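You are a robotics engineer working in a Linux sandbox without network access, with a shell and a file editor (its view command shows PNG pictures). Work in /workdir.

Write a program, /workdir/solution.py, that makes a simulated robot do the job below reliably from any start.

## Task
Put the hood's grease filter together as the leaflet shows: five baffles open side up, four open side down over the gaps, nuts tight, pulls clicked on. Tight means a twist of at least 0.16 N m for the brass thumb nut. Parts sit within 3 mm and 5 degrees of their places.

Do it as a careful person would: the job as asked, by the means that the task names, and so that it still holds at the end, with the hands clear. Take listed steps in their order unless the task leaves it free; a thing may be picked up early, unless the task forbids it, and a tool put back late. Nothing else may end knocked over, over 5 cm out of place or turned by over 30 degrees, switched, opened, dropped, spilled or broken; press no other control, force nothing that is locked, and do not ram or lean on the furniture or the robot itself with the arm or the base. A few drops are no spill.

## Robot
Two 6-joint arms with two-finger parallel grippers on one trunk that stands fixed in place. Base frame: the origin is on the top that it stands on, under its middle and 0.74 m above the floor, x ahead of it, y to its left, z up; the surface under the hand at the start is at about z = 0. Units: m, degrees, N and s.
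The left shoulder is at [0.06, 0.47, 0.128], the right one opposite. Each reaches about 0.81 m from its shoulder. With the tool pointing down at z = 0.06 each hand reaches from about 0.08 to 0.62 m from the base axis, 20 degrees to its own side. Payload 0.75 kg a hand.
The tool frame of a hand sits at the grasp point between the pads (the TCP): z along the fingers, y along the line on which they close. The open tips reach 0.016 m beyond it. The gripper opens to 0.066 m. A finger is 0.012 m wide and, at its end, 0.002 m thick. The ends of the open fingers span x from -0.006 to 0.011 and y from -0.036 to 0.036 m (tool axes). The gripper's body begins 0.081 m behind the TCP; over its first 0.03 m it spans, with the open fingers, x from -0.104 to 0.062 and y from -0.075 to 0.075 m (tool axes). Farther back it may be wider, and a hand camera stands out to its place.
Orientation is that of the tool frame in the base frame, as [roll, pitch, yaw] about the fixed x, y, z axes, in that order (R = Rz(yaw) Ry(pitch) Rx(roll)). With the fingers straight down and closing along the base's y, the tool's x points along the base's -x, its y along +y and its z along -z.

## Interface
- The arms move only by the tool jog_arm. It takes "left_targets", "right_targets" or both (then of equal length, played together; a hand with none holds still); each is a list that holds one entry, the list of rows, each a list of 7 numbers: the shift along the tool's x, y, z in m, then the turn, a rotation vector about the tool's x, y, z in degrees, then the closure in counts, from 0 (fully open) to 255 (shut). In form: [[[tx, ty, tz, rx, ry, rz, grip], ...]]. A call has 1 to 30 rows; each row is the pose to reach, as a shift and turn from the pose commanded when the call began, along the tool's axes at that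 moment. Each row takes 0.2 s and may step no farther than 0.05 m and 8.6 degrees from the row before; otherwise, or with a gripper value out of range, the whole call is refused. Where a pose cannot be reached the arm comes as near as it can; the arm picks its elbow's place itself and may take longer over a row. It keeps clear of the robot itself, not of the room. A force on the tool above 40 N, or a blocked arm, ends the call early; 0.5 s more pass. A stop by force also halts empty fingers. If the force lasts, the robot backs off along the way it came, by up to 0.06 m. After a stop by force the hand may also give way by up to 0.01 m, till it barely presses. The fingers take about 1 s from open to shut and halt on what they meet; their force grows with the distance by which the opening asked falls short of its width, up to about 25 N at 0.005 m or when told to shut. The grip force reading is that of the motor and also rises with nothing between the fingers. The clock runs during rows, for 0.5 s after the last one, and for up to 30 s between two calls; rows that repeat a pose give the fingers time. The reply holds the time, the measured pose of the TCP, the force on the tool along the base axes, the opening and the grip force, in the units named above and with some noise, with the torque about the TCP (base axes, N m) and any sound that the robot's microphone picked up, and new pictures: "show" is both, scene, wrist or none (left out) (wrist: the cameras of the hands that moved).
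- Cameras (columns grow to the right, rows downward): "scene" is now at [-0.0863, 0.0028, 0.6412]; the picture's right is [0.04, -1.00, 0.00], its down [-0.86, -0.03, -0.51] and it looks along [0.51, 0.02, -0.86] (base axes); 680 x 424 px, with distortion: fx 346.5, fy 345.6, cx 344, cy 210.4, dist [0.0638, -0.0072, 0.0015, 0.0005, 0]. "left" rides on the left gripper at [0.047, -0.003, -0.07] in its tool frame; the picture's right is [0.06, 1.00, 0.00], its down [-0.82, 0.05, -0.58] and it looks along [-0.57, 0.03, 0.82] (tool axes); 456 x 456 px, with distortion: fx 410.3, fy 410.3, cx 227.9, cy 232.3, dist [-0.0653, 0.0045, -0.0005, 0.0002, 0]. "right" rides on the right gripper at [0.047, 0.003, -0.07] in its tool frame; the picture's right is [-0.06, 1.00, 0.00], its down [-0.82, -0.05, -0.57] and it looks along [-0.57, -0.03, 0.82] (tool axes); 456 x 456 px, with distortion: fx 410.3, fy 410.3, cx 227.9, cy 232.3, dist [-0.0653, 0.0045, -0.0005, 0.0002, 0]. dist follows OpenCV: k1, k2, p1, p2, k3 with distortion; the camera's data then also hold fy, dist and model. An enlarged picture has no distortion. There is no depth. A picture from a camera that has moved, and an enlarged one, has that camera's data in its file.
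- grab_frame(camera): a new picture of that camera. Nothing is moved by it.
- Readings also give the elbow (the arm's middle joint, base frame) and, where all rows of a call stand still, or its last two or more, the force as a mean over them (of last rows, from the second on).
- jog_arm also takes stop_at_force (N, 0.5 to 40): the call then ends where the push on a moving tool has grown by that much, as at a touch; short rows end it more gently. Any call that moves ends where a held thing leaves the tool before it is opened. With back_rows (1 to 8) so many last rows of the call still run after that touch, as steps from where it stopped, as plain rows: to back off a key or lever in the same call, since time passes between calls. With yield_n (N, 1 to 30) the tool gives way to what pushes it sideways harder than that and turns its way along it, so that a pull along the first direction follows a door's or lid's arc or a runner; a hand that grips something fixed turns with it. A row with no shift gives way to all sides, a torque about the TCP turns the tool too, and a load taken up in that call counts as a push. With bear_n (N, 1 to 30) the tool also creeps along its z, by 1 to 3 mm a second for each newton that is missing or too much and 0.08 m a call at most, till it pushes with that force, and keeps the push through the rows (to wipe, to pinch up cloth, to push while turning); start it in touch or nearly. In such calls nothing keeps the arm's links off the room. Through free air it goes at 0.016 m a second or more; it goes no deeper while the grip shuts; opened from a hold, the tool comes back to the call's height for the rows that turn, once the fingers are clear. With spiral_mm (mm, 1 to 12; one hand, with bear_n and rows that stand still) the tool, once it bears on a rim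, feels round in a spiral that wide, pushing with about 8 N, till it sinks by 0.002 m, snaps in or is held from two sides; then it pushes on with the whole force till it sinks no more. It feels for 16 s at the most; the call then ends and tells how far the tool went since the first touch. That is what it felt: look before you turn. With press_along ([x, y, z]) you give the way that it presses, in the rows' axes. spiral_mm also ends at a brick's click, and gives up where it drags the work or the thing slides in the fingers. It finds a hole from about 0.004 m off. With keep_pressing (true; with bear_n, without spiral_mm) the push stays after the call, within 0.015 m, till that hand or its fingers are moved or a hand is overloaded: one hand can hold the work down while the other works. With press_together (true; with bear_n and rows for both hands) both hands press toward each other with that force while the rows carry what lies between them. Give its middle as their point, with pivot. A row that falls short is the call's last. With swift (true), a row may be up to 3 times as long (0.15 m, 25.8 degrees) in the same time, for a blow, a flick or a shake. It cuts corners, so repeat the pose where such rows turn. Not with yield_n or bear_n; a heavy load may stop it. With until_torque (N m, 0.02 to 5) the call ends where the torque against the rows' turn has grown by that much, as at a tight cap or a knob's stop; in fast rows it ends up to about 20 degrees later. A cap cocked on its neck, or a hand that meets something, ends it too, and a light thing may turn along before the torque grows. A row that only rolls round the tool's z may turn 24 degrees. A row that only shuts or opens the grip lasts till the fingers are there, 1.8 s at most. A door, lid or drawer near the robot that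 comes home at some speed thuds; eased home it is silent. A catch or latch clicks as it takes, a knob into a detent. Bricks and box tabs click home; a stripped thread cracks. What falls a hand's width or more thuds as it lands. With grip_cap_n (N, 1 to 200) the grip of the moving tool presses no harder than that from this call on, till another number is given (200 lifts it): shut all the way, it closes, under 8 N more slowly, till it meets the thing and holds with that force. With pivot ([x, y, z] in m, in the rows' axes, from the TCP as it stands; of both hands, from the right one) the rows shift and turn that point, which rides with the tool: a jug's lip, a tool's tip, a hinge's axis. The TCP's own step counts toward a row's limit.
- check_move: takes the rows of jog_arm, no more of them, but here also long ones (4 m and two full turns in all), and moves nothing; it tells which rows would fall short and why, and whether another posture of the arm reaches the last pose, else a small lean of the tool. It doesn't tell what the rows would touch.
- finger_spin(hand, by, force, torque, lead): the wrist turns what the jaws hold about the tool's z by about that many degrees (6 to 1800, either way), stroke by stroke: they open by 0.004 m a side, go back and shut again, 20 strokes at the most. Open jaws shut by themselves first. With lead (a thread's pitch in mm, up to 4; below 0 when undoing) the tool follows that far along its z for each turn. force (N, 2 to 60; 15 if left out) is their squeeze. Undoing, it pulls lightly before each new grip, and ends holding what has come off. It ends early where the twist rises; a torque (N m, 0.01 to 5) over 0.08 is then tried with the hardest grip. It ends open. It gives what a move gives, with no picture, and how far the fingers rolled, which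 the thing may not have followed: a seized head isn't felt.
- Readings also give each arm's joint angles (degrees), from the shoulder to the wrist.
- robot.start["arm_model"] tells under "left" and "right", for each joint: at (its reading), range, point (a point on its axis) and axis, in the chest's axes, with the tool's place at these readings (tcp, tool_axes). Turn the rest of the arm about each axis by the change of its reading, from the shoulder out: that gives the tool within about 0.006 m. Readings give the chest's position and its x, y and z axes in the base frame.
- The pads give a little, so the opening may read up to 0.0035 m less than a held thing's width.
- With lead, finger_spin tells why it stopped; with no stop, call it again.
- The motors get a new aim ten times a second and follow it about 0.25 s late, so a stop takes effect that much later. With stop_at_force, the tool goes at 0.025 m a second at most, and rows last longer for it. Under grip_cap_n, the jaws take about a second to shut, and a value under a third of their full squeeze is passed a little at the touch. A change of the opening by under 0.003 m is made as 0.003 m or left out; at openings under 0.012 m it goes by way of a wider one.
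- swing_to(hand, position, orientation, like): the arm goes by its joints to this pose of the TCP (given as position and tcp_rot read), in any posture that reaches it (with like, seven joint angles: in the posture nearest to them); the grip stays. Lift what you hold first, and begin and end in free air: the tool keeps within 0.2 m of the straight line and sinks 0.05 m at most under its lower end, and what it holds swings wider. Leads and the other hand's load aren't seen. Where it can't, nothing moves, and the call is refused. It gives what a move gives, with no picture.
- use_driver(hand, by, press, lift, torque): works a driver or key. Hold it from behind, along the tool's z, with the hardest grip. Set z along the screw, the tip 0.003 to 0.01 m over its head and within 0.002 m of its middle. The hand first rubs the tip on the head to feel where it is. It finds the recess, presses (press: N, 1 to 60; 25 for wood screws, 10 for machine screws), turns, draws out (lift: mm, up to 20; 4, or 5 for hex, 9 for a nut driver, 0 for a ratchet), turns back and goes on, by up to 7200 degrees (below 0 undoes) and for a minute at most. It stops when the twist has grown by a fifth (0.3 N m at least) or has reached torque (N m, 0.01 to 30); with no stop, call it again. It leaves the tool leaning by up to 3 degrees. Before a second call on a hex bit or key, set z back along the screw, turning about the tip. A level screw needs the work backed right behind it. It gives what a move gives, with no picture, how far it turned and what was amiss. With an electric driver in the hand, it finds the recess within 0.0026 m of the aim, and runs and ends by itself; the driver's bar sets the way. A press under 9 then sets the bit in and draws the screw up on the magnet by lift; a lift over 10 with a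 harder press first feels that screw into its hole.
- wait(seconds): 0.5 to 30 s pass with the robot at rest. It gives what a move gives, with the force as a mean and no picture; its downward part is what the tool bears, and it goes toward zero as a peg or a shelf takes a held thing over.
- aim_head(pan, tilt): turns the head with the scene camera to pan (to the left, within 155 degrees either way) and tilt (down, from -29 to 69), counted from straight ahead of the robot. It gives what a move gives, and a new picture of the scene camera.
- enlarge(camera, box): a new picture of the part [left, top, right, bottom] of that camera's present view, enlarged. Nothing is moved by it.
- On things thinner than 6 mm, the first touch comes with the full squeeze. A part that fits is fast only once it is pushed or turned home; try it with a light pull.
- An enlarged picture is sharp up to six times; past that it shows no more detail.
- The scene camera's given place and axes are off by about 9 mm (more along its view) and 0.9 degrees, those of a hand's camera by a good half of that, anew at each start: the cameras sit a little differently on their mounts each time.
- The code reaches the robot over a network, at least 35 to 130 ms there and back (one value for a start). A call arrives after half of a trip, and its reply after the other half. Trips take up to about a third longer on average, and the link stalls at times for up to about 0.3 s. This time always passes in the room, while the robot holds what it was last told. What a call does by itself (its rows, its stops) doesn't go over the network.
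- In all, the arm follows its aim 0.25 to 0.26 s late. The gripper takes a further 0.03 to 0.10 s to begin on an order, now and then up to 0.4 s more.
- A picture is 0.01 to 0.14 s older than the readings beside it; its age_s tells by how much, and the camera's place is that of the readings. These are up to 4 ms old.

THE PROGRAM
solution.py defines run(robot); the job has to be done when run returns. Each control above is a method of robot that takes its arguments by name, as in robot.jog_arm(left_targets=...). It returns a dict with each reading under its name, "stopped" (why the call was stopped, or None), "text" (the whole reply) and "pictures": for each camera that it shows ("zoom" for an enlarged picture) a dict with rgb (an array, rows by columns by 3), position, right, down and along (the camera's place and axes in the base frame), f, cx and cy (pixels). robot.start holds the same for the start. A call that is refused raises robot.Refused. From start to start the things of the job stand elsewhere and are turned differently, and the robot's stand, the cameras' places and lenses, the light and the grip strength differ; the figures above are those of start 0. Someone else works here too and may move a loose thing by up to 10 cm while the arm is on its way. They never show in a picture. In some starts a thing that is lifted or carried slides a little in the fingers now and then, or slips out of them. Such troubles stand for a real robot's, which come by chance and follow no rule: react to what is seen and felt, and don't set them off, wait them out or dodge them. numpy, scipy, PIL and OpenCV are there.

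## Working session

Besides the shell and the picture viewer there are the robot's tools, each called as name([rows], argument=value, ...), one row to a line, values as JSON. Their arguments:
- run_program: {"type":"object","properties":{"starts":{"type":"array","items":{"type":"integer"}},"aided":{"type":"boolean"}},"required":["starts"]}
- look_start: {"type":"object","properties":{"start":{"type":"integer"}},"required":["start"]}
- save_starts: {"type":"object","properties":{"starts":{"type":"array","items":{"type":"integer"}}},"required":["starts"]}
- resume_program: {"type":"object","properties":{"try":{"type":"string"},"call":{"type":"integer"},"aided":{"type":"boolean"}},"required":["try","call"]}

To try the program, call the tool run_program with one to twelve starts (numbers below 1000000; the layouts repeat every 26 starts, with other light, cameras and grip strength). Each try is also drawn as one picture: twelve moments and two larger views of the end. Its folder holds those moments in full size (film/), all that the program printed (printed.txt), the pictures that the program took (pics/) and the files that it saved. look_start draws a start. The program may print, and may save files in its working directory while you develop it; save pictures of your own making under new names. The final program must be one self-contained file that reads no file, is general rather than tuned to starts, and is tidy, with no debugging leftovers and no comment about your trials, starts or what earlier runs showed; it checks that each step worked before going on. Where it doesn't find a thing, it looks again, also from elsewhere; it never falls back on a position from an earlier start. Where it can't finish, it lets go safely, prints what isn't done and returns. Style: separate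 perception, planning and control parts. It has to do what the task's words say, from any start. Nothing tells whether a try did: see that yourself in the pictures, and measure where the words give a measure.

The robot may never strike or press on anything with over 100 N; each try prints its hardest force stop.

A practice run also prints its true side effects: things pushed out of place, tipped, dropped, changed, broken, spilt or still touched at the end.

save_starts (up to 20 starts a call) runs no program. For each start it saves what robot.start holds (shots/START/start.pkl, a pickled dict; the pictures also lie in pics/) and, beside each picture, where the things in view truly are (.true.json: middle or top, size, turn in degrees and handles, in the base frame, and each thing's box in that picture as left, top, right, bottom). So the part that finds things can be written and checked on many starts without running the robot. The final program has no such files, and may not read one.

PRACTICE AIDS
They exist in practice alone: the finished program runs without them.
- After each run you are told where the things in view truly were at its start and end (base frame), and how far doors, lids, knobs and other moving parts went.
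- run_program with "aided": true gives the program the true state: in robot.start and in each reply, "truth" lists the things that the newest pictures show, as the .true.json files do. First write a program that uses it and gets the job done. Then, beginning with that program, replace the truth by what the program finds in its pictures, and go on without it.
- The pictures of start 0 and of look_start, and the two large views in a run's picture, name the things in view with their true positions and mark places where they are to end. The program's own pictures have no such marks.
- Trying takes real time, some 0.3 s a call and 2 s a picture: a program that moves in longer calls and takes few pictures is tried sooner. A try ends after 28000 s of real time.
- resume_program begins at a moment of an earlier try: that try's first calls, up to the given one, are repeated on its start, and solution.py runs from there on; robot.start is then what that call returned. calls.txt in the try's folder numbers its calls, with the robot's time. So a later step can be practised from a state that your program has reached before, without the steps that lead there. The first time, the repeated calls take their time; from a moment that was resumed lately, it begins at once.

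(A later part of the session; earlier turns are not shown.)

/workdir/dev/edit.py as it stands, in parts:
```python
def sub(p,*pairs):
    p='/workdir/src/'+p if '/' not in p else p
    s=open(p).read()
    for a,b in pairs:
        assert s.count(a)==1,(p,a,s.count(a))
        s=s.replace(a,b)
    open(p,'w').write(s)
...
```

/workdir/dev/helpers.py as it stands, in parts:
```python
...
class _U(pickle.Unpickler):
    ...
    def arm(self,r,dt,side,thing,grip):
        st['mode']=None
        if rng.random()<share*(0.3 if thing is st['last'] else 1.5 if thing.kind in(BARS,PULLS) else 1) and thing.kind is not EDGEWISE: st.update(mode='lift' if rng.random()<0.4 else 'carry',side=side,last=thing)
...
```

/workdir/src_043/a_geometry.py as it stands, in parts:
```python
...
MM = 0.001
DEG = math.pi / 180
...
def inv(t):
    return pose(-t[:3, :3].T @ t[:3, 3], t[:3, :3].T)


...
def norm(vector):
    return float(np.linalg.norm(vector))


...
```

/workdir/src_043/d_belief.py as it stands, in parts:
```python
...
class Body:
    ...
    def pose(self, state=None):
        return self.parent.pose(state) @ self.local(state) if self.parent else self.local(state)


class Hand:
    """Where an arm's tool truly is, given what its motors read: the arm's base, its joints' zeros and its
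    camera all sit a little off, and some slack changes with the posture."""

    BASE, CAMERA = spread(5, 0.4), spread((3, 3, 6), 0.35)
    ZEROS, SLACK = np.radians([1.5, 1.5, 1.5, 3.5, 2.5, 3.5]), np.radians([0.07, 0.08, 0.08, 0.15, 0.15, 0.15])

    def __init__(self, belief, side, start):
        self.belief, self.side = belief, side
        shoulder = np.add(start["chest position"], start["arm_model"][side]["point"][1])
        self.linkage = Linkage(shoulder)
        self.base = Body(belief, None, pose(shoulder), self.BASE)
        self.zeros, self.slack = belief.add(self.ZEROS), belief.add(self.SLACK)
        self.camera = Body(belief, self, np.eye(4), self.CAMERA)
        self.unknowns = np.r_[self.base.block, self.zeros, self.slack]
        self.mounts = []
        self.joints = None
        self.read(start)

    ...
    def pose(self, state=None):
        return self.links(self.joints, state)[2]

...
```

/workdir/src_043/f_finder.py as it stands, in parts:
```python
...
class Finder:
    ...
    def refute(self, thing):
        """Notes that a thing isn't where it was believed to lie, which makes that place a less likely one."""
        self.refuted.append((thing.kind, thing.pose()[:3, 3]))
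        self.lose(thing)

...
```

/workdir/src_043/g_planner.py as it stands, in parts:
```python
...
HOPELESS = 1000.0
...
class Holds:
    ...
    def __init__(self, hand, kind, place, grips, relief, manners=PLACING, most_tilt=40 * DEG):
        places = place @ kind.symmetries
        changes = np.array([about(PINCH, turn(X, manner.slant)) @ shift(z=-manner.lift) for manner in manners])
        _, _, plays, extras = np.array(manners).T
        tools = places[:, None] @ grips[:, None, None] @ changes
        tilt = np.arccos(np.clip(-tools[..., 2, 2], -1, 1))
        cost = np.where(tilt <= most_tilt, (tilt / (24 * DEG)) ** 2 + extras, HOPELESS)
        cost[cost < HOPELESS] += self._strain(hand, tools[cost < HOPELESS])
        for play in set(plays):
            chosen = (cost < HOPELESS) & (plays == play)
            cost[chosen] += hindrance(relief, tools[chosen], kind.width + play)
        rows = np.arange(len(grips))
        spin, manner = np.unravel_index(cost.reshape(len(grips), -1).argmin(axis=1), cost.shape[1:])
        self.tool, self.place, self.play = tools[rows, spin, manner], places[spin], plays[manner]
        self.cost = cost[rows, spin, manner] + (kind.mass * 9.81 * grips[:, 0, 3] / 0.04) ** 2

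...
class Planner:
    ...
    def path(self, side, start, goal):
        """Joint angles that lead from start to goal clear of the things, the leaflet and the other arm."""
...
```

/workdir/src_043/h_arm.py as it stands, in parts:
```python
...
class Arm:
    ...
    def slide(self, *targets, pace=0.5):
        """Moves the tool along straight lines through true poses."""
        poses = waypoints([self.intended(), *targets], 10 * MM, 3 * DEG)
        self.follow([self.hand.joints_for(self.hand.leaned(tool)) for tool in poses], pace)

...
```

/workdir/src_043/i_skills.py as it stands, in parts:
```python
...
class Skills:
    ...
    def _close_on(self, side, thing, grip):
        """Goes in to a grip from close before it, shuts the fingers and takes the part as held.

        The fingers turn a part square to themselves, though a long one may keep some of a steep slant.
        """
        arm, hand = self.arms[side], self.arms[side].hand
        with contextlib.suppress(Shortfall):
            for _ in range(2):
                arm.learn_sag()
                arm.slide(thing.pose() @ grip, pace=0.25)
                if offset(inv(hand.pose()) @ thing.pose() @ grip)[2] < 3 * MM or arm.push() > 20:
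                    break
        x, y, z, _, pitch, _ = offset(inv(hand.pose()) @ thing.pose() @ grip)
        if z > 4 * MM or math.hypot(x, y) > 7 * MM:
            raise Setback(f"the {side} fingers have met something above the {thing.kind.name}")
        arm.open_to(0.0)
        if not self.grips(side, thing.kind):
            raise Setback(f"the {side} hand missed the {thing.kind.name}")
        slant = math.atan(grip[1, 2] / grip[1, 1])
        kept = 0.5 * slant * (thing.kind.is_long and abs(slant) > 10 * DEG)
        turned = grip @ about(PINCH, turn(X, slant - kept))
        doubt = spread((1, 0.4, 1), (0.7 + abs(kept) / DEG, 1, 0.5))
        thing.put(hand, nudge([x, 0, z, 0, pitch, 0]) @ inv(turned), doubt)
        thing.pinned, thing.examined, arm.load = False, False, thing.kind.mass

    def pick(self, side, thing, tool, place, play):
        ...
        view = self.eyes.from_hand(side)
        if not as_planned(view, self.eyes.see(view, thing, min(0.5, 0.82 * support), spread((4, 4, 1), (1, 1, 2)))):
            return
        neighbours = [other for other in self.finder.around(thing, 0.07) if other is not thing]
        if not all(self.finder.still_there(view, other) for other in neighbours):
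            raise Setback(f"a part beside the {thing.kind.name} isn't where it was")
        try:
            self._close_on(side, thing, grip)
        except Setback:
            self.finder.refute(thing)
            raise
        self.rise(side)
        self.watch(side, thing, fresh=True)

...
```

```bash
cd /workdir; cat src/f_finder.py
```

```text
# ======================================================================================
# Perception: searching for things
# ======================================================================================

class Overhead:
    """A picture redrawn as a map of a level plane, with x along its columns and y along its rows."""

    CELL, COARSE = 1.5 * MM, 8
    XS, YS = np.arange(-0.08, 0.76, CELL), np.arange(-0.78, 0.78, CELL)

    def __init__(self, view, height):
        self.view, self.eye, self.height = view, view.camera.pose()[:3, 3], height
        _, seen = self._project(self.XS[::self.COARSE], self.YS[::self.COARSE])
        x, y, columns, rows = self.COARSE * np.array(cv2.boundingRect(cv2.dilate(seen, None)))
        self.xs, self.ys = self.XS[x:x + columns + 1], self.YS[y:y + rows + 1]
        self.grid, self.seen = self._project(self.xs, self.ys)
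        blur = max(0.3, 0.4 * self.CELL * view.focal[0] / (self.eye[2] - height))
        self.log = cv2.remap(cv2.GaussianBlur(view.log, (0, 0), blur), self.grid, None, cv2.INTER_LINEAR,
                             borderMode=cv2.BORDER_REPLICATE)

    def _project(self, xs, ys):
        """The pixels at which a grid of points shows, and which of them lie in the picture."""
        to_camera, grid, seen = inv(self.view.camera.pose()), [], []
        for y in ys:
            local = carry(to_camera, np.c_[xs, np.tile((y, self.height), (len(xs), 1))])
            grid.append(self.view.project(local))
            seen.append(self.view.contains(grid[-1]) & (local[:, 2] > 0.05))
        return np.float32(grid), np.uint8(seen)

    def _inner(self, cells):
        square = np.ones((2 * cells + 1,) * 2, np.uint8)
        return cv2.erode(self.seen, square, borderType=cv2.BORDER_CONSTANT, borderValue=0)

    def _peaks(self, score, least):
        """The cells at which a score has its peaks, and their points."""
        rows, columns = np.nonzero((score > least) & (score == cv2.dilate(score, np.ones((13, 13)))))
        return zip(zip(rows, columns), np.c_[self.xs[columns], self.ys[rows], np.full(len(rows), self.height)])

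    def spots(self, tint, least):
        """(score, point, yaw) of the nut-sized spots in which a tint stands out from all around."""
        value = tint(self.log)
        around = cv2.GaussianBlur(value, (0, 0), 1.5)
        ring = np.sort([np.roll(around, (round(15 * math.cos(a)), round(15 * math.sin(a))), (0, 1))
                        for a in np.arange(8) * math.pi / 4], axis=0)
        score = (cv2.GaussianBlur(value, (0, 0), 3.5) - ring[-2]) * self._inner(15)
        return [(score[cell], point, 0.0) for cell, point in self._peaks(score, least)]

    def rectangles(self, outlines, least, free):
        """(score, point, yaw) of the places where edges form rectangles of these sizes about one middle.

        Edges count less where the picture's mask isn't `free`.
        """
        weights = np.maximum(cv2.remap(free, self.grid, None, cv2.INTER_NEAREST), np.float32(0.55)) * self._inner(3)
        field = cv2.GaussianBlur(edge_field(self.log) * weights[..., None], (0, 0), 0.8)
        half, run, sides = math.ceil(norm(outlines[0]) / 2 / self.CELL), np.linspace(-0.5, 0.5, 400), []
        for length, width in outlines:
            end_share = max(0.3, width / (length + width))
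            sides += [(np.c_[run * length, np.full(400, s * width / 2)], end_share - 1) for s in (1, -1)]
            sides += [(np.c_[np.full(400, s * length / 2), run * width], end_share) for s in (1, -1)]
        best, yaws = np.zeros((2, *self.seen.shape), np.float32)
        for yaw in np.arange(-90, 90, 2) * DEG:
            kernel = np.zeros((2 * half + 1,) * 2, np.float32)
            for points, weight in sides:
                columns, rows = (points @ rot(Z * yaw)[:2, :2].T / self.CELL + half).round().astype(int).T
                np.add.at(kernel, (rows, columns), weight / 800 / len(outlines))
            along = field @ np.float32([math.cos(2 * yaw), math.sin(2 * yaw)])
            score = cv2.filter2D(along, -1, kernel, borderType=cv2.BORDER_CONSTANT)
            yaws[score > best] = yaw
            best = np.maximum(best, score)
        return [(best[cell], point, float(yaws[cell])) for cell, point in self._peaks(best, least)]

    def candidates(self, kind, free):
        if kind is NUTS:
            return self.spots(yellowness, 0.18)
        if kind is PULLS:
            return self.spots(blackness, 0.25)
        period = math.pi / 2 if kind is FRAMES else math.pi
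        return [(score, point, wrap(yaw, period)) for score, point, yaw in self.rectangles(kind.outlines, 0.35, free)]


class Finder:
    """Finds missing things: it lists likely places in pictures and tries each way of lying on a closer one."""

    TILES = [box((x - 0.2, x + 0.2), (y - 0.28, y + 0.28), (0,)) for y in (0.5, 0.17, -0.17, -0.5) for x in (0.2, 0.5)]
    CLEAR = 0.78

    def __init__(self, eyes):
        self.eyes, self.bench = eyes, eyes.bench
        self.refuted, self.lost = [], []

    def search(self, kinds, areas, least):
        """Searches these areas of the table with the head's camera."""
        if any(map(self.bench.missing, kinds)):
            maps = [Overhead(self.eyes.from_head(area, 0.0), 20 * MM) for area in areas]
            for kind in kinds:
                self._verify(kind, maps, least)

    def search_view(self, kinds, view, least):
        """Searches a picture of a hand's camera."""
        for kind in kinds:
            self._verify(kind, [Overhead(view, 20 * MM)], least, view)

    def find_leaflet(self):
        """The leaflet stands behind the frame. If it doesn't show, that place is kept clear of all the same."""
        leaflet, (x, y, _) = self.bench.leaflet, self.bench.frame.pose()[:3, 3]
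        leaflet.put(None, shift(x + 0.16, y), spread((12, 15, 0.5), (0.05, 1.5, 2)))
        self.eyes.see(self.eyes.from_head(carry(leaflet.pose(), LEAFLET.corners), 0.03), leaflet, 0.5)
        leaflet.found = True

    def lose(self, thing):
        """Notes that a thing has to be found anew."""
        self.lost.append(thing)
        thing.found, thing.pinned, thing.examined, thing.sureness = False, False, False, 0.0
        thing.set_loose(thing.pose(), spread(0, 0))

    def refute(self, thing):
        """Notes that a thing isn't where it was believed to lie, which makes that place a less likely one."""
        self.refuted.append((thing.kind, thing.pose()[:3, 3]))
        self.lose(thing)

    def around(self, thing, reach):
        """The loose parts that come within reach of a thing's middle."""
        return [other for other in self.bench.found() if other.kind.mass and not other.parent
                and other.shape.distance(carry(inv(other.pose()), [thing.pose()[:3, 3]]))[0] < reach]

    def still_there(self, view, thing):
        """False, with the thing noted as lost, if it should show clearly in a picture and doesn't."""
        view = self.eyes.bare(view, thing)
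        if self.eyes.see(view, thing, 0.44, spread((2, 2, 1), (1, 1, 1.5))):
            return True
        if self.eyes.fit(view, thing).extent < 25 or self._hidden(view.camera.pose()[:3, 3], thing.pose()[:3, 3]):
            return True
        self.refute(thing)
        return False

    def in_seat(self, thing, seat):
        """Whether a part that has left the fingers near a seat lies in it after all."""
        before, place = thing.pose(), self.bench.frame.pose() @ seat.above(0)
        if norm((before - place)[:2, 3]) > 0.1:
            return False
        thing.set_loose(place, spread(0, 0))
        support = self.confirm(self.eyes.from_head(carry(place, thing.shape.corners), 0.03), thing, 0.64)
        if support >= 0.64 and seat.admits(*thing.misfit(place)) and thing.pose()[2, 2] * place[2, 2] > 0.98:
            thing.put(self.bench.frame, seat.above(0), spread(0.5, 0.3))
            thing.found = True
            return True
        thing.set_loose(before, spread(2, 2))
        return False

    def confirm(self, view, thing, least):
        """The support that a closer picture gives a loose part, which may be the other way up; 0 if it doesn't show.

        The inner edges of a baffle may be too faint to show, so it is enough that it fits well either way up.
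        """
        place, relief, view = thing.pose(), self.bench.relief([thing]), self.eyes.bare(view, thing)
        places = [place] + [place @ INVERTED] * (len(thing.kind.rests) > 1)
        fit, _, highest = self._best(view, thing, places, relief, 4)
        if fit.support < 0.75:
            fit, _, highest = self._best(view, thing, places, relief, 4, thorough=True)
        if (highest if thing.kind is BAFFLES else fit.support) < least or fit.support < 0.42:
            return 0.0
        self.eyes.learn(thing, fit)
        return fit.support

    def askew(self):
        """The loose baffles that lean or lie on other things, and that only one picture has shown so far."""
        return [thing for thing in self.bench.loose(BAFFLES) + self.bench.loose(EDGEWISE) if not thing.examined
                and (thing.kind is EDGEWISE or abs(thing.pose()[2, 2]) < math.cos(6 * DEG)
                     or thing.pose()[2, 3] > 20 * MM)]

    def examine(self, views, thing):
        """Tries every roll of a baffle on pictures from different sides. It is refuted if none fits them all."""
        views, belief = [self.eyes.bare(view, thing) for view in views], self.bench.belief
        place, relief, start = thing.pose(), self.bench.relief([thing]), (belief.mean, belief.covariance)
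        unrolled, accounts = flat(*place[:3, 3], heading(place)) @ turn(Y, -math.asin(place[2, 0])), []
        for kind, roll, order in itertools.product((BAFFLES, EDGEWISE), ROLLS, (1, -1)):
            belief.mean, belief.covariance = (array.copy() for array in start)
            thing.kind, fits = kind, []
            thing.set_loose(unrolled @ roll, spread((6, 7, 7), (9, 2.5, 1.5)))
            for view in views[::order]:
                fits.append(self.eyes.fit(view, thing))
                self.eyes.learn(thing, fits[-1])
            merit = sum(fit.merit for fit in fits) - 80 * self._sunk(kind, thing.pose(), relief)
            clarities, weights = zip(*(((fit.support + fit.pinned) / 2, min(fit.extent, 30) + 1) for fit in fits))
            accounts.append((merit, np.average(clarities, weights=weights), kind, thing.pose()))
        belief.mean, belief.covariance = start
        _, clarity, thing.kind, best = max(accounts, key=lambda account: account[0])
        thing.set_loose(best, spread(1.5, 1.5))
        thing.examined, thing.sureness = True, 20.0
        if clarity < 0.58:
            self.refute(thing)

    def _verify(self, kind, maps, least, close_view=None):
        """Tries the likeliest places of these maps, and lists them anew as long as that finds things.

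        A long part that doesn't show quite clearly is taken as found only if nothing better turns up.
        """
        tried, unclear, known, scales = [], [], None, [0.25 if kind.is_long else 1, 1, 1, 0.1, 0.1, 0.1]
        at_once = self.CLEAR + 0.02 if kind.is_long else least
        while self.bench.missing(kind) and known != self.bench.found():
            known, relief, missing = self.bench.found(), self.bench.relief(), self.bench.missing(kind)
            candidates = [(*candidate, overhead.eye) for overhead in maps
                          for candidate in overhead.candidates(kind, self.eyes.bare(overhead.view, missing[0]).free)]
            candidates.sort(key=lambda candidate: 2 * self._doubt(kind, candidate[1]) - candidate[0])
            budget = len(tried) + (12 if kind is BAFFLES else 6) + 2 * len(missing)
            for _, point, yaw, eye in candidates:
                if len(tried) == budget or not self.bench.missing(kind):
                    break
                place = self._lying(kind, UPRIGHT, yaw, eye, point, relief)
                others = [other for other in self.bench.found() if not (kind.is_long and other in known)]
                if (any(norm(offset(inv(other) @ place) * scales) < 10 * MM for other in tried)
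                        or self._hidden(eye, point) or self._among(others, kind, place, eye, point)):
                    continue
                tried.append(place)
                clarity = self._discover(close_view, kind, (yaw, eye, point), relief, at_once)
                if clarity >= at_once:
                    relief = self.bench.relief()
                elif clarity >= least:
                    unclear.append((clarity, (yaw, eye, point)))
        for _, sighting in sorted(unclear, key=lambda entry: -entry[0]):
            if self.bench.missing(kind):
                self._discover(close_view, kind, sighting, self.bench.relief(), least)

    def _discover(self, close_view, kind, sighting, relief, least):
        """How clearly a picture shows a missing thing where it was sighted. If clearly enough, it is taken as found.

        A part that nearly fits is tried again where that fit has put it, since it may rest otherwise there.
        """
        thing, (_, eye, point) = self.bench.missing(kind)[0], sighting
        thing.kind, results = kind, []
        corners = carry(self._lying(kind, UPRIGHT, *sighting, relief), kind.shape.corners)
        view = self.eyes.bare(close_view or self.eyes.from_head(corners, 0.025), thing)
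        for scatter_mm in (8, 5, 3) if kind.is_long else (5, 3) if kind.is_round else (8,):
            places = [self._lying(kind, rest, *sighting, relief) for rest in kind.rests]
            results.append(self._best(view, thing, places, relief, scatter_mm))
            fit, place = results[-1][0], view.camera.pose() @ results[-1][0].fitted
            if fit.support < 0.55 or self._clarity(kind, fit) > self.CLEAR:
                break
            sighting = heading(place), eye, self._mark(kind, place)
        fit, lead, _ = max(results, key=lambda result: result[0].merit)
        place = view.camera.pose() @ fit.fitted
        clarity = self._clarity(kind, fit) - self._clash(kind, place, eye, point) - self._doubt(kind, place[:3, 3])
        if clarity >= least:
            self.eyes.learn(thing, fit)
            thing.found, thing.sureness = True, lead if kind is BAFFLES else 9.0 * (kind is NUTS and place[2, 2] > 0)
        return clarity

    def _clash(self, kind, place, eye, point):
        """How much speaks against a thing at this pose: others are there, or a round one is off the spot sighted."""
        if kind.is_round:
            strayed = norm(np.cross(self._mark(kind, place) - eye, unit(point - eye))) > 12 * MM
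            return float(strayed or self._among(self.bench.found(), kind, place, eye, place[:3, 3]))
        others = [other for other in self.bench.found() if not kind.is_long or (other.kind.mass and not other.parent)]
        return min(0.25, 2 * self._overlap(others, kind, place))

    @staticmethod
    def _clarity(kind, fit):
        """How clearly a fit shows a thing.

        Any straight edge passes for a long part's side, and for several of them if it is seen edge on.
        So its ends count more, and so does whatever makes its pose an unlikely one.
        """
        if kind.is_long:
            _, *eye = inv(fit.fitted)[:3, 3]
            edge_on = abs(unit(eye)[0 if kind is EDGEWISE else 1]) < math.sin(9 * DEG)
            far_fetched = 0.06 * max(0.0, norm(fit.unknowns) - 2.5) + 0.08 * (kind is EDGEWISE) + min(fit.sunk, 0.25)
            scanty = 0.01 * max(0.0, 30 - fit.extent) + edge_on * (1.05 - fit.support)
            return (fit.support + fit.pinned) / 2 - far_fetched - scanty
        if kind is PULLS:
            return fit.support + 0.5 * (fit.darkness() - 0.45)
        return fit.support + 0.2 * (kind is MATS)

    def _doubt(self, kind, point):
        """What speaks against a place: the table's edge may pass for a long part, or such a thing wasn't there."""
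        refuted = sum(other is kind and norm((point - place)[:2]) < 25 * MM for other, place in self.refuted)
        return 0.07 * min(refuted, 3) + 0.25 * (kind.is_long and (abs(point[1]) > 0.63 or point[0] < 0.03))

    def _hidden(self, eye, point):
        solids = self.bench.fixtures[1:] + [(LEAFLET, self.bench.leaflet.pose())] * self.bench.leaflet.found
        solids += [solid for hand in self.bench.hands.values() for solid in hand.solids(hand.joints)]
        outside = [(shape, inv(place)) for shape, place in solids if shape.distance(carry(inv(place), [eye]))[0] > 0.01]
        return any(shape.hides(carry(back, [eye])[0], carry(back, [point]))[0] for shape, back in outside)

    def _among(self, others, kind, place, eye, point):
        """Whether a candidate is one of these things."""
        if kind.is_round:
            ray = unit(point - eye)
            return any(norm(np.cross(other.pose()[:3, 3] - eye, ray)) < 13 * MM
                       for other in others if other.kind.is_round)
        return self._overlap(others, kind, place, 20 * MM) > (0.2 if kind.is_long else 0.4)

    @staticmethod
    def _overlap(others, kind, place, reach=0.0):
        """The largest share of a thing at this pose that lies within another, or at most `reach` above it."""
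        points, shares = carry(place, kind.shape.skin(8 * MM) * [0.97, 0.9, 0.7]), [0.0]
        for other in others:
            local = carry(inv(other.pose()), points)
            if other.kind is FRAMES:
                shares.append((FRAME.distance(local) < reach / 4).mean())
            elif other.kind is not MATS or kind is MATS:
                low, high = other.shape.corners.min(axis=0), other.shape.corners.max(axis=0)
                shares.append(((local > low - reach * Z) & (local < high + reach * Z)).all(axis=1).mean())
        return max(shares)

    @staticmethod
    def _sunk(kind, place, relief):
        """The share of a long part at this pose that would lie well within the table or other things."""
        points = carry(place, kind.shape.skin(8 * MM))
        heights = relief.under(points + box((-3, 3), (-3, 3), (0,))[:, None] * MM).min(axis=0)
        return float((points[:, 2] < heights - 3 * MM).mean()) * kind.is_long

    @staticmethod
    def _ground(kind, place, relief):
        """The height and the slope at which a thing at this pose would balance, and whether other things bear it."""
        if not kind.mass:
            return 0.0, 0.0, False
        along = np.linspace(-1, 1, 40) * (5 * MM if kind.is_round else kind.ends[1, 0])
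        heights = relief.under(place[:3, 3] + np.outer(along, rot(Z * heading(place))[:, 0]))
        halves = heights.reshape(2, -1).max(axis=1)
        uneven = bool(np.ptp(halves) > 2 * MM or halves.min() > 12 * MM)
        if kind.is_round:
            around = relief.under(place[:3, 3] + 13 * MM * np.array([spin[:3, 0] for spin in SPINS]))
            return float(halves.min()), 0.0, uneven or bool(around.max() > halves.min() + 2 * MM)
        slopes = (heights[20:] - heights[:20, None]) / (along[20:] - along[:20, None])
        levels = heights[:20, None] - slopes * along[:20, None]
        return float(levels.max()), float(slopes.flat[levels.argmax()]), uneven

    @staticmethod
    def _mark(kind, place):
        """The point by which a thing at this pose shows on a map: a round part's bulk, or else its top's middle."""
        heights = carry(place, kind.shape.corners)[:, 2]
        if kind.is_round:
            return np.r_[place[:2, 3] + place[:2, 2] * 5 * MM * (kind is PULLS), heights.min() + 9 * MM]
        return np.r_[place[:2, 3], 28 * MM if kind is FRAMES else heights.max()]

    def _lying(self, kind, rest, yaw, eye, point, relief):
        """The pose of a thing that shows on the ray to a point and that lies in this way on what is under it."""
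        lowest = kind.resting(rest, 0, 0, 0, yaw)
        mark = self._mark(kind, lowest)
        for level in np.arange(45, -1, -1) * MM:
            x, y, _ = eye + (point - eye) * (eye[2] - level - mark[2]) / (eye[2] - point[2]) - mark
            ground, slope, _ = self._ground(kind, flat(x, y, 0, yaw), relief)
            if level <= max(ground + 0.5 * MM, 15 * MM * (kind is BARS)):
                break
        pitch = -math.atan(slope) if level <= ground + MM else 0.0
        return flat(x, y, level + lowest[2, 3], yaw) @ turn(Y, pitch) @ rest

    def _suppose(self, thing, place, relief, scatter_mm):
        """Sets a thing at a pose, with as much doubt about its height and tilt as what it lies on leaves."""
        kind = thing.kind
        level, _, uneven = self._ground(kind, place, relief)
        tilted = abs(place[2, 2]) < math.cos(8 * DEG)
        if thing.examined:
            scatter_mm, height, turns = 2, 2, (3, 1, 1)
        elif kind.is_round:
            height, turns = (3, (10, 10, 18)) if tilted else (3, (9, 9, 0.1)) if uneven else (0.5, (1, 1, 0.1))
        elif tilted or kind is EDGEWISE:
            height, turns = 6, (7, 3.5, 2)
        elif uneven or (kind.mass and abs(carry(place, kind.shape.corners)[:, 2].min() - level) > 1.5 * MM):
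            height, turns = 4, (3, 2.5, 2)
        else:
            height, turns = 0.4 if kind.mass else 0.05, (0.05, 0.05, 2)
        lengthwise = scatter_mm * (1.8 if kind.is_long else 1)
        thing.set_loose(place, spread((lengthwise, scatter_mm, 5 if kind is BARS else height), turns))

    def _best(self, view, thing, places, relief, scatter_mm, thorough=False):
        """Sets a thing at the best of some poses, of which the first is the likeliest.

        Returns that fit, its lead over the others, and the highest support that any of them had.
        Between the two ways up of a pull the number of edges doesn't count, since its sheen passes for inner ones.
        """
        fits, thing.pinned = [], False
        for place in places:
            self._suppose(thing, place, relief, scatter_mm)
            fit = self.eyes.fit(view, thing)
            if thorough:
                fit.widen()
            fit = self.eyes.pin(view, thing, fit)
            fit.sunk = self._sunk(thing.kind, view.camera.pose() @ fit.fitted, relief)
            fit.merit -= 40 * fit.sunk
            if thing.kind is PULLS and len(places) == 2:
                fit.merit = 50 * self._clarity(PULLS, fit) - 0.7 * fit.unknowns @ fit.unknowns
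            fits.append(fit)
            clearest = max(self._clarity(thing.kind, fit) for fit in fits)
            if len(fits) == 2 and thing.kind is BAFFLES and clearest > self.CLEAR:
                break
        head_start = np.clip(0.6 * thing.sureness, 1.8, 12)
        merits = np.array([fit.merit - head_start * min(k, 3) for k, fit in enumerate(fits)])
        best = int(merits.argmax())
        self._suppose(thing, places[best], relief, scatter_mm)
        return fits[best], merits[best] - np.delete(merits, best).max(initial=0), max(fit.support for fit in fits)
```

```bash
cd /workdir; PYTHONPATH=dev python3 - <<'E'
import os; os.chdir('dev')
from edit import sub
sub('d_belief.py',("        self.mounts = []\n","        self.mounts, self.blocked = [], []\n"),
('''    camera all sit a little off, and some slack changes with the posture."""
''','''    camera all sit a little off, and some slack changes with the posture.

    `blocked` lists the poses to which the tool has failed to get.
    """
'''))
sub('g_planner.py',('''        cost[cost < HOPELESS] += self._strain(hand, tools[cost < HOPELESS])
''','''        cost += sum(self._repeat(blocked, tools) for blocked in hand.blocked)
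        cost[cost < HOPELESS] += self._strain(hand, tools[cost < HOPELESS])
'''),('''    @staticmethod
    def _strain(hand, tools):
''','''    @staticmethod
    def _repeat(blocked, tools):
        """The cost of poses that are much like one at which the hand was blocked."""
        changes = inv(blocked) @ tools
        angles = np.arccos(np.clip(np.trace(changes, axis1=-2, axis2=-1) / 2 - 1, -1, 1))
        return 8 * (1 - angles / (35 * DEG)).clip(0) * (np.linalg.norm(changes[..., :3, 3], axis=-1) < 15 * MM)

    @staticmethod
    def _strain(hand, tools):
'''))
sub('i_skills.py',("arm.slide(thing.pose() @ grip, pace=0.25)","arm.slide(thing.pose() @ grip, pace=0.15)"),
('''        except Setback:
            self.finder.refute(thing)
            raise
''','''        except Setback:
            arm.hand.blocked.append(thing.pose() @ grip)
            self.finder.refute(thing)
            raise
'''))
E
cat dev/edit.py; diff -r src src_043; ls runs/040_start231; cat runs/040_start231/printed.txt; ls runs/040_start231/ck | tr '\n' ' '; cat dev/helpers.py
```

```text
def sub(p,*pairs):
    p='/workdir/src/'+p if '/' not in p else p
    s=open(p).read()
    for a,b in pairs:
        assert s.count(a)==1,(p,a,s.count(a))
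        s=s.replace(a,b)
    open(p,'w').write(s)
def cut(p,a,b,new):
    p='/workdir/src/'+p if '/' not in p else p
    s=open(p).read(); assert s.count(a)==1,(a,s.count(a)); i=s.index(a); j=s.index(b,i) if b else len(s); open(p,'w').write(s[:i]+new+s[j:])
diff -r src/d_belief.py src_043/d_belief.py
99,102c99
<     camera all sit a little off, and some slack changes with the posture.
< 
<     `blocked` lists the poses to which the tool has failed to get.
<     """
---
>     camera all sit a little off, and some slack changes with the posture."""
115c112
<         self.mounts, self.blocked = [], []
---
>         self.mounts = []
diff -r src/g_planner.py src_043/g_planner.py
42d41
<         cost += sum(self._repeat(blocked, tools) for blocked in hand.blocked)
51,57d49
< 
<     @staticmethod
<     def _repeat(blocked, tools):
<         """The cost of poses that are much like one at which the hand was blocked."""
<         changes = inv(blocked) @ tools
<         angles = np.arccos(np.clip(np.trace(changes, axis1=-2, axis2=-1) / 2 - 1, -1, 1))
<         return 8 * (1 - angles / (35 * DEG)).clip(0) * (np.linalg.norm(changes[..., :3, 3], axis=-1) < 15 * MM)
diff -r src/i_skills.py src_043/i_skills.py
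133c133
<                 arm.slide(thing.pose() @ grip, pace=0.15)
---
>                 arm.slide(thing.pose() @ grip, pace=0.25)
183d182
<             arm.hand.blocked.append(thing.pose() @ grip)
calls.txt
ck
film
film.png
fits
log.txt
pics
printed.txt
solution.py
truth.jsonl
Trying again: the right arm stopped: stopped in row 6 (right hand): the held thing left the tool; the commanded pose is now the measured one.
Trying again: the baffle isn't where it was.
Trying again: the baffle isn't where it was.
Trying again: no baffle is to be seen that can be taken and brought to its seat.
Trying again: the baffle isn't where it was.
Trying again: no baffle is to be seen that can be taken and brought to its seat.
Trying again: the baffle isn't where it was.
Trying again: the baffle isn't where it was.
Trying again: no baffle is to be seen that can be taken and brought to its seat.
Trying again: no baffle is to be seen that can be taken and brought to its seat.
Trying again: the baffle isn't where it was.
Not done: upper baffle, clamp bar, clamp bar, thumb nut, thumb nut, thumb nut, thumb nut, pull, pull.
0031.pkl 0076.pkl 0084.pkl 0103.pkl 0112.pkl 0147.pkl 0157.pkl 0170.pkl 0178.pkl 0191.pkl 0206.pkl 0215.pkl 0229.pkl 0249.pkl 0258.pkl 0277.pkl 0286.pkl 0299.pkl 0309.pkl 0322.pkl 0333.pkl 0360.pkl 0403.pkl 0408.pkl 0412.pkl 0434.pkl 0442.pkl 0485.pkl 0508.pkl 0517.pkl 0520.pkl 0529.pkl 0569.pkl 0572.pkl 0594.pkl 0635.pkl 0655.pkl 0691.pkl 0716.pkl import glob,os,sys,time,pickle,traceback,json
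from mont import mont
np.set_printoptions(suppress=True,linewidth=200,precision=2)
def mmd(g): return np.r_[g[:3]*1000,g[3:]/DEG].round(1)
def P(T): return '(%.0f %.0f %.1f yaw %.1f tilt %.1f)'%(*T[:3,3]*1000,heading(T)/DEG,math.acos(np.clip(T[2,2],-1,1))/DEG)
def draw(fit,k=1,im=None):
    if im is None: im=cv2.resize(fit.view.rgb,None,fx=k,fy=k,interpolation=cv2.INTER_CUBIC)
    if len(fit.chosen) and hasattr(fit,'found') and len(fit.found)==len(fit.chosen):
        for u,v,f in zip(fit.pixels(fit.unknowns,-0.0003),fit.pixels(fit.unknowns,0.0003),fit.found):
            cv2.line(im,tuple((((u+.5)*k-.5)*16).astype(int)),tuple((((v+.5)*k-.5)*16).astype(int)),(0,255,0) if f>.5 else (255,0,0),1,cv2.LINE_AA,4)
    return im
def save(name,im): cv2.imwrite(name,np.ascontiguousarray(im[...,::-1]))
NAMES={id(k.shape):k.name.split()[-1] for k in KINDS}
class Dbg:
    quiet=False; n=0; t0=time.time(); calls=0; time=0; file=None; view=None; im=None; name=None; row=0; robot=None; fits=[]; stop=None; truth=[]; truth_at=-1; moves=0; frame=None
class Halt(BaseException): pass
def log(*a):
    if Dbg.file is None: Dbg.file=open('log.txt','a')
    print('[%d %.0fs]'%(Dbg.calls,Dbg.time),*a,file=Dbg.file,flush=True)
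SHARED={k:v for k,v in globals().items() if isinstance(v,(Shape,Kind))}
class _P(pickle.Pickler):
    def persistent_id(self,o):
        if isinstance(o,(Shape,Kind)):
            for k,v in SHARED.items():
                if v is o: return k
        if o is Dbg.robot and o is not None: return 'robot'
        if isinstance(o,np.ndarray) and o.shape==(8000,4,4): return 'meet'
class _U(pickle.Unpickler):
    def persistent_load(self,k):
        if k=='meet': return Planner(type('B',(),{'hands':0})).meeting_poses
        return Dbg.robot if k=='robot' else SHARED[k]
def checkpoint(job):
    os.makedirs('ck',exist_ok=True)
    w=job.eyes.wide; keep=(w.rgb,w.log,w._maps); w.rgb=w.log=None; w._maps={}
    l=job.eyes.link; r=l.reply; l.reply={k:v for k,v in r.items() if k!='pictures'}
    with open('ck/%04d.pkl'%Dbg.calls,'wb') as f: _P(f).dump(job)
    w.rgb,w.log,w._maps=keep; l.reply=r
def restore(run,call):
    with open('/workdir/runs/%s/ck/%04d.pkl'%(run,call),'rb') as f: state=_U(f).load()
    Dbg.calls=call
    return state
def wrap_method(cls,name,before=None,after=None):
    f0=getattr(cls,name)
    def f(self,*a,**k):
        try:
            if before: before(self,*a,**k)
        except Exception as e: log('HOOKERR',name,repr(e))
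        t=time.time(); r=f0(self,*a,**k)
        try:
            if after: after(self,r,time.time()-t,*a,**k)
        except Exception as e: log('HOOKERR',name,repr(e))
        return r
    f.__name__=name; setattr(cls,name,f)
def F(arm): return np.array(arm.link.reply[arm.side+'_force']).round(0)
def instrument(robot,pics=True):
    Dbg.robot=robot
    os.makedirs('fits',exist_ok=True)
    def fitted(self,f,dt,view,camera,body,shape,blockers,start=None):
        if Dbg.quiet: return
        f.name=body.kind.name.split()[-1] if hasattr(body,'kind') else 'fingers'; f.ch=mmd(offset(inv(f.place(np.zeros(6)))@f.place(f.unknowns)))
        f.im=draw(f) if pics else None
        if Dbg.view is not view.rgb: Dbg.view,Dbg.im,Dbg.name,Dbg.row=view.rgb,view.rgb.copy(),'fits/%04d%s.jpg'%(Dbg.calls,'H' if view.size[0]>460 else ''),0
        Dbg.fits.append(f)
    wrap_method(Belief,'fit',after=fitted)
    def show(f,tag):
        log('   ',tag,'H' if f.view.size[0]>460 else 'w',f.name,'%.2f%s ext %.0f u %.1f'%(f.support,'/p%.2f'%f.pinned*(f.name in('baffle','bar')),f.extent,norm(f.unknowns)),f.ch,'of',' '.join('%.2f/%.0f'%(g.support,g.merit) for g in Dbg.fits),'(#%d)'%([g is f for g in Dbg.fits]+[True]).index(True)); Dbg.fits=[]
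        if pics:
            m=(f.im!=f.view.rgb).any(2); Dbg.im[m]=f.im[m]; Dbg.row+=1
            cv2.putText(Dbg.im,'c%d %s %s %.2f'%(Dbg.calls,tag,f.name,f.support),(4,14+13*Dbg.row),0,0.4,(255,255,0),1); cv2.imwrite(Dbg.name,Dbg.im[...,::-1],[cv2.IMWRITE_JPEG_QUALITY,90])
    wrap_method(Belief,'accept',before=lambda self,f:show(f,'ok'))
    def flush(*a,**k):
        if Dbg.fits: show(max(Dbg.fits,key=lambda f:f.merit),'NO')
    for c,n in ((Eyes,'see'),(Eyes,'see_in_all'),(Eyes,'see_from_afar'),(Eyes,'see_fingers'),(Finder,'confirm'),(Finder,'_verify'),(Finder,'in_seat')): wrap_method(c,n,after=flush)
    wrap_method(Eyes,'bare',before=lambda self,*a:(flush(),setattr(Dbg,'quiet',True)),after=lambda *a:(setattr(Dbg,'fits',[]),setattr(Dbg,'quiet',False)))
    wrap_method(Finder,'_best',before=lambda self,v,t,places,*a:(flush(),log('  try',t.kind.name,P(places[0]))))
    wrap_method(Overhead,'candidates',after=lambda self,r,dt,k,*a:r and log('  cands',k.name,*['%.2f(%.0f %.0f %.0f)'%(s,*p[:2]*1000,y/DEG) for s,p,y in sorted(r,key=lambda c:-c[0])[:9]]))
    c0=Link.call
    def call(self,name,**kw):
        flush()
        try: r=c0(self,name,**kw)
        except Exception as e:
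            log('REFUSED',name,e); raise
        Dbg.calls+=1; Dbg.time=r.get('time',Dbg.time)
        if r.get('truth') and name in('enlarge','grab_frame'):
            tr=r['truth']; tr=tr['things'] if isinstance(tr,dict) else tr
            if Dbg.truth_at!=Dbg.moves: Dbg.truth=[]
            Dbg.truth=Dbg.truth+tr; Dbg.truth_at=Dbg.moves
            with open('truth.jsonl','a') as f: f.write(json.dumps([Dbg.calls,[(t['name'],[round(x*1000,1) for x in t['centre']],t['yaw'],t['tilt']) for t in tr]])+'\n')
        if name in('jog_arm','swing_to'): Dbg.moves+=1
        if r.get('stopped'): log('STOPPED',name,r['stopped'])
        extra=[l for l in r['text'].split('\n') if not l.startswith(('time','left_','right_','chest','head pan','left joints','right joints','stops so far'))]
        if extra and name not in('enlarge','grab_frame','check_move','aim_head','swing_to'): log('TEXT',name,extra)
        return r
    Link.call=call
    def versus(self,r,dt,side,thing,*a,**k):
        if Dbg.truth_at!=Dbg.moves: return
        key=thing.kind.name.split()[-1]; p=thing.pose()[:3,3]*1000
        c=[t for t in Dbg.truth if key in t['name']]
        Dbg.frame=next((t for t in Dbg.truth if 'frame' in t['name']),Dbg.frame)
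        if not c or not Dbg.frame: return
        t=min(c,key=lambda t:norm(np.array(t['centre'])*1000-p))
        fe=self.frame.pose()[:3,3]*1000-np.array(Dbg.frame['centre'])*[1000,1000,0]
        z=carry(thing.pose(),thing.shape.corners)[:,2]*1000
        log('  TRUTH',key,'err',(p-np.array(t['centre'])*1000-fe).round(1),'frame err',fe.round(1),'foot/top err',(np.array([z.min(),z.max()])-np.array(t['foot_top_z'])*1000).round(1),'true rel',((np.array(t['centre'])-Dbg.frame['centre'])*1000+[0,0,25]).round(),'yaw',t['yaw'],Dbg.frame['yaw'],'tilt',t['tilt'])
    wrap_method(Skills,'watch',after=versus); wrap_method(Skills,'inspect',after=versus); wrap_method(Fastening,'_stroke',after=lambda self,r,dt,arm,seat,*a:log('  stroke from turns %.2f'%seat.turns,'seated'*int(r)))
    def world(self,*a,**k):
        for t in self.bench.things: log('  thing',t.kind.name,P(t.pose()) if t.found else 'MISSING')
    wrap_method(Job,'survey',after=world)
    def step(self):
        checkpoint(self); log('CK real %.0f cpu %.0f'%(time.time()-Dbg.t0,time.process_time()),'open',[len(s) for s in self.open_seats()])
        if Dbg.stop and Dbg.stop(self): raise Halt
    for n in ('advance','survey','draw_frame'): wrap_method(Job,n,before=step)
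    wrap_method(Job,'calibrate',after=lambda self,r,dt,s:log('calibrated',s,self.bench.belief.mean[self.bench.hands[s].zeros]/DEG,'cam',mmd(self.bench.belief.mean[self.bench.hands[s].camera.block]),'head',mmd(self.bench.belief.mean[self.eyes.head.block])))
    wrap_method(Job,'recover',before=lambda self:(log('SETBACK',sys.exc_info()[1]),setattr(Dbg,'n',Dbg.n+1)))
    wrap_method(Planner,'next_pick',after=lambda self,r,dt,*a:r and log('PICK',r[0].name,'play %.0f'%(r.play*1000),(r[0].place[:2,3]*1000),r[2],P(r[4]),'grip',mmd(offset(inv(r[4])@r[3]@turn(Y,math.pi))),'%.1fs'%dt))
    wrap_method(Planner,'next_move',after=lambda self,r,dt,s,t,seat:log('MOVE',r[0],s,P(r[1][0] if r[0]=='pass' else r[1]),'held',mmd(offset(inv(t.local())@turn(Y,math.pi))),*(['then',mmd(offset(r[1][2]@turn(Y,math.pi)))] if r[0]=='pass' else []),'%.1fs'%dt))
    wrap_method(Planner,'frame_pull',after=lambda self,r,dt:log('PULL FRAME',r and (r[0],r[2]*1000)))
    wrap_method(Planner,'upright_hand',after=lambda self,r,dt,*a:log('UPRIGHT',r[0],np.degrees(r[1])))
    wrap_method(Thing,'misfit',after=lambda self,r,dt,T:log('  misfit %.1f %.1f'%(r[0]*1000,r[1]*1000),mmd(gap(T,self.pose()))))
    wrap_method(Arm,'learn_sag',before=lambda self:log('  dq',self.side[0],(self.hand.joints-self.goal)/DEG,'bias',self.bias/DEG))
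    wrap_method(Arm,'open_to',after=lambda self,r,dt,w:log('  open',self.side[0],'%.0f -> %.1f'%(w*1000,self.hand.opening*1000),F(self),mmd(gap(self.intended(),self.hand.pose()))))
    wrap_method(Arm,'slide',after=lambda self,r,dt,*a,**k:log('  slid',self.side[0],'%.0f'%(self.hand.pose()[2,3]*1000),mmd(gap(a[-1],self.hand.pose())),F(self)))
    wrap_method(Arm,'roll',after=lambda self,r,dt,a,*b,**k:a>0 and log('  roll %.0f'%(self.goal[5]/DEG),'twist %.2f'%self.twist(),'z %.1f'%(self.hand.pose()[2,3]*1000),'w %.1f'%(self.hand.opening*1000),F(self),'STOP'*r))
    wrap_method(Fastening,'_tighten',after=lambda self,r,dt,*a:log('  tightened %.2f'%r,'friction %.2f'%a[2]))
def force_drops(share,seed):
    '''practice only: lets some parts fall during the lift or the carry'''
    rng=np.random.default_rng(seed); st=dict(mode=None,side=None,travel=False,last=None)
    def arm(self,r,dt,side,thing,grip):
        st['mode']=None
        if rng.random()<share*(0.3 if thing is st['last'] else 1.5 if thing.kind in(BARS,PULLS) else 1) and thing.kind is not EDGEWISE: st.update(mode='lift' if rng.random()<0.4 else 'carry',side=side,last=thing)
    wrap_method(Skills,'_close_on',after=arm)
    wrap_method(Skills,'_let_go',before=lambda *a:st.update(mode=None))
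    wrap_method(Skills,'travel',before=lambda *a:st.update(travel=True),after=lambda *a:st.update(travel=False))
    c1=Link.call
    def call(self,name,**kw):
        key='%s_targets'%st['side']
        if st['mode'] and name=='jog_arm' and key in kw and len(kw[key][0])>4 and kw[key][0][0][6]==255 and (st['mode']=='lift' or st['travel']):
            rows=[list(r) for r in kw[key][0]]; n=len(rows); k=int(n*(rng.uniform(0.6,0.95) if st['mode']=='lift' else rng.uniform(0.25,0.9)))
            rows=(rows+[list(rows[-1]) for _ in range(3)])[:k+3]
            for r in rows[k:]: r[6]=95
            log('FORCED DROP',st['mode'],k,'of',n); st.update(mode=None,travel=False)
            c1(self,name,**{key:[rows]}); r=c1(self,name,**{key:[[[0,0,0,0,0,0,255]]]}); r['stopped']='the held thing left the tool (forced)'
            return r
        return c1(self,name,**kw)
    Link.call=call
def dev_run(robot,resume=None,stop=None,drops=0):
    instrument(robot); Dbg.stop=stop
    if drops: force_drops(drops,int(os.getcwd().split('start')[-1]))
    try:
        job=restore(*resume) if resume else Job(robot)
    except Halt: log('HALT')
    except Exception:
        log('CRASH',traceback.format_exc()); print('CRASH',sys.exc_info()[1])
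DOWN=rot(Y*math.pi)
def down(x,y,z,yaw=0,lean=0): return pose((x,y,z),rot(Z*yaw*DEG)@rot(-Y*lean*DEG)@DOWN)
```

```bash
cd /workdir/runs/040_start231; grep -E "SETBACK|PICK|CK real" log.txt | tail -32 | cut -c1-170; python3 - <<'E'
import json,cv2,numpy as np,glob,os
L=[json.loads(l) for l in open('truth.jsonl')]
for c,tr in L[-1:]: print(c,[t for t in tr if 'baffle' in t[0] or 'frame' in t[0]])
fs=sorted(glob.glob('pics/*.png'),key=lambda f:int(os.path.basename(f).split('_')[0]))
print([os.path.basename(f) for f in fs if 380<int(os.path.basename(f).split('_')[0])<470])
E
```

```text
[408 688s] PICK upper baffle play 14 [  0. -72.] left (72 643 57.0 yaw -102.2 tilt 53.2) grip [-5.  -0.   9.3 -0.  30.   0. ] 1.1s
[411 697s] SETBACK the baffle isn't where it was
[412 699s] CK real 1473 cpu 253 open [1, 2, 4, 2]
[434 710s] CK real 1548 cpu 281 open [1, 2, 4, 2]
[434 710s] SETBACK no baffle is to be seen that can be taken and brought to its seat
[434 710s] CK real 1549 cpu 281 open [1, 2, 4, 2]
[442 744s] CK real 1575 cpu 291 open [1, 2, 4, 2]
[482 856s] PICK upper baffle play 14 [  0. -72.] left (130 690 15.6 yaw 179.9 tilt 21.8) grip [-58.3  -1.5  13.4   7.  -10.    0.6] 0.6s
[484 890s] SETBACK the baffle isn't where it was
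[485 893s] CK real 1857 cpu 408 open [1, 2, 4, 2]
[508 900s] CK real 1953 cpu 447 open [1, 2, 4, 2]
[508 900s] SETBACK no baffle is to be seen that can be taken and brought to its seat
[508 900s] CK real 1953 cpu 447 open [1, 2, 4, 2]
[517 946s] CK real 1987 cpu 459 open [1, 2, 4, 2]
[517 946s] PICK upper baffle play 14 [  0. -72.] left (-21 695 7.0 yaw 179.9 tilt 180.0) grip [ -84.9   -1.5   -9.2    2.5 -149.8    9.2] 0.5s
[519 962s] SETBACK the baffle isn't where it was
[520 964s] CK real 1999 cpu 460 open [1, 2, 4, 2]
[529 972s] CK real 2040 cpu 475 open [1, 2, 4, 2]
[566 1051s] PICK upper baffle play 14 [  0. -72.] right (115 -606 15.2 yaw 173.4 tilt 5.3) grip [-28.6   0.   23.9  -0.  -20.    0. ] 0.8s
[569 1086s] CK real 2254 cpu 561 open [1, 2, 4, 2]
[569 1086s] PICK upper baffle play 14 [  0. -72.] right (116 -603 14.0 yaw -8.7 tilt 3.3) grip [ 43.6   0.   23.9  31.3  -0.  177.3] 0.4s
[571 1087s] SETBACK the baffle isn't where it was
[572 1089s] CK real 2259 cpu 562 open [1, 2, 4, 2]
[594 1096s] CK real 2382 cpu 615 open [1, 2, 4, 2]
[634 1256s] SETBACK no baffle is to be seen that can be taken and brought to its seat
[635 1288s] CK real 2665 cpu 740 open [1, 2, 4, 2]
[655 1292s] CK real 2744 cpu 774 open [1, 2, 4, 2]
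[691 1357s] SETBACK no baffle is to be seen that can be taken and brought to its seat
[691 1357s] CK real 2886 cpu 837 open [1, 2, 4, 2]
[716 1357s] CK real 2966 cpu 868 open [1, 2, 4, 2]
[756 1532s] PICK upper baffle play 14 [  0. -72.] left (231 684 24.6 yaw 0.5 tilt 30.7) grip [-26.    1.5  12.9  -7.   -0.    0. ] 0.6s
[758 1566s] SETBACK the baffle isn't where it was
758 [['filter frame', [325.0, 7.0, 25.0], -89.0, 0], ['filter baffle', [327.0, -88.0, 11.0], -89.0, 0], ['filter baffle', [324.0, 78.0, 17.0], 91.0, 180], ['filter baffle', [325.0, 55.0, 11.0], -89.0, 0], ['filter baffle', [325.0, 31.0, 17.0], 91.0, 180], ['filter baffle', [325.0, 7.0, 11.0], -89.0, 0], ['filter baffle', [279.0, -148.0, 23.0], -90.0, 63], ['filter baffle', [326.0, -40.0, 11.0], -89.0, 0], ['filter baffle', [326.0, -16.0, 17.0], 91.0, 180], ['filter baffle', [324.0, 103.0, 11.0], 91.0, 0]]
['381_zoom.png', '382_zoom.png', '383_zoom.png', '384_zoom.png', '385_zoom.png', '386_zoom.png', '387_zoom.png', '388_zoom.png', '389_zoom.png', '390_zoom.png', '391_zoom.png', '392_zoom.png', '394_zoom.png', '395_scene.png', '396_zoom.png', '397_zoom.png', '398_scene.png', '399_zoom.png', '400_zoom.png', '401_scene.png', '402_zoom.png', '403_zoom.png', '404_zoom.png', '405_zoom.png', '406_zoom.png', '407_scene.png', '408_zoom.png', '409_zoom.png', '410_zoom.png', '411_zoom.png', '412_zoom.png', '413_zoom.png', '414_scene.png', '415_zoom.png', '416_zoom.png', '417_zoom.png', '418_zoom.png', '419_zoom.png', '420_zoom.png', '421_zoom.png', '422_zoom.png', '423_zoom.png', '424_zoom.png', '425_zoom.png', '426_zoom.png', '427_zoom.png', '428_zoom.png', '429_zoom.png', '432_right.png', '436_left.png', '438_left.png', '442_zoom.png', '443_scene.png', '444_zoom.png', '445_zoom.png', '448_left.png', '452_scene.png',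 '453_zoom.png', '454_scene.png', '455_zoom.png', '456_zoom.png', '457_zoom.png', '458_zoom.png', '459_zoom.png', '460_zoom.png', '461_zoom.png', '462_zoom.png', '463_zoom.png', '464_zoom.png', '465_zoom.png', '466_zoom.png', '467_zoom.png', '468_zoom.png', '469_zoom.png']
```

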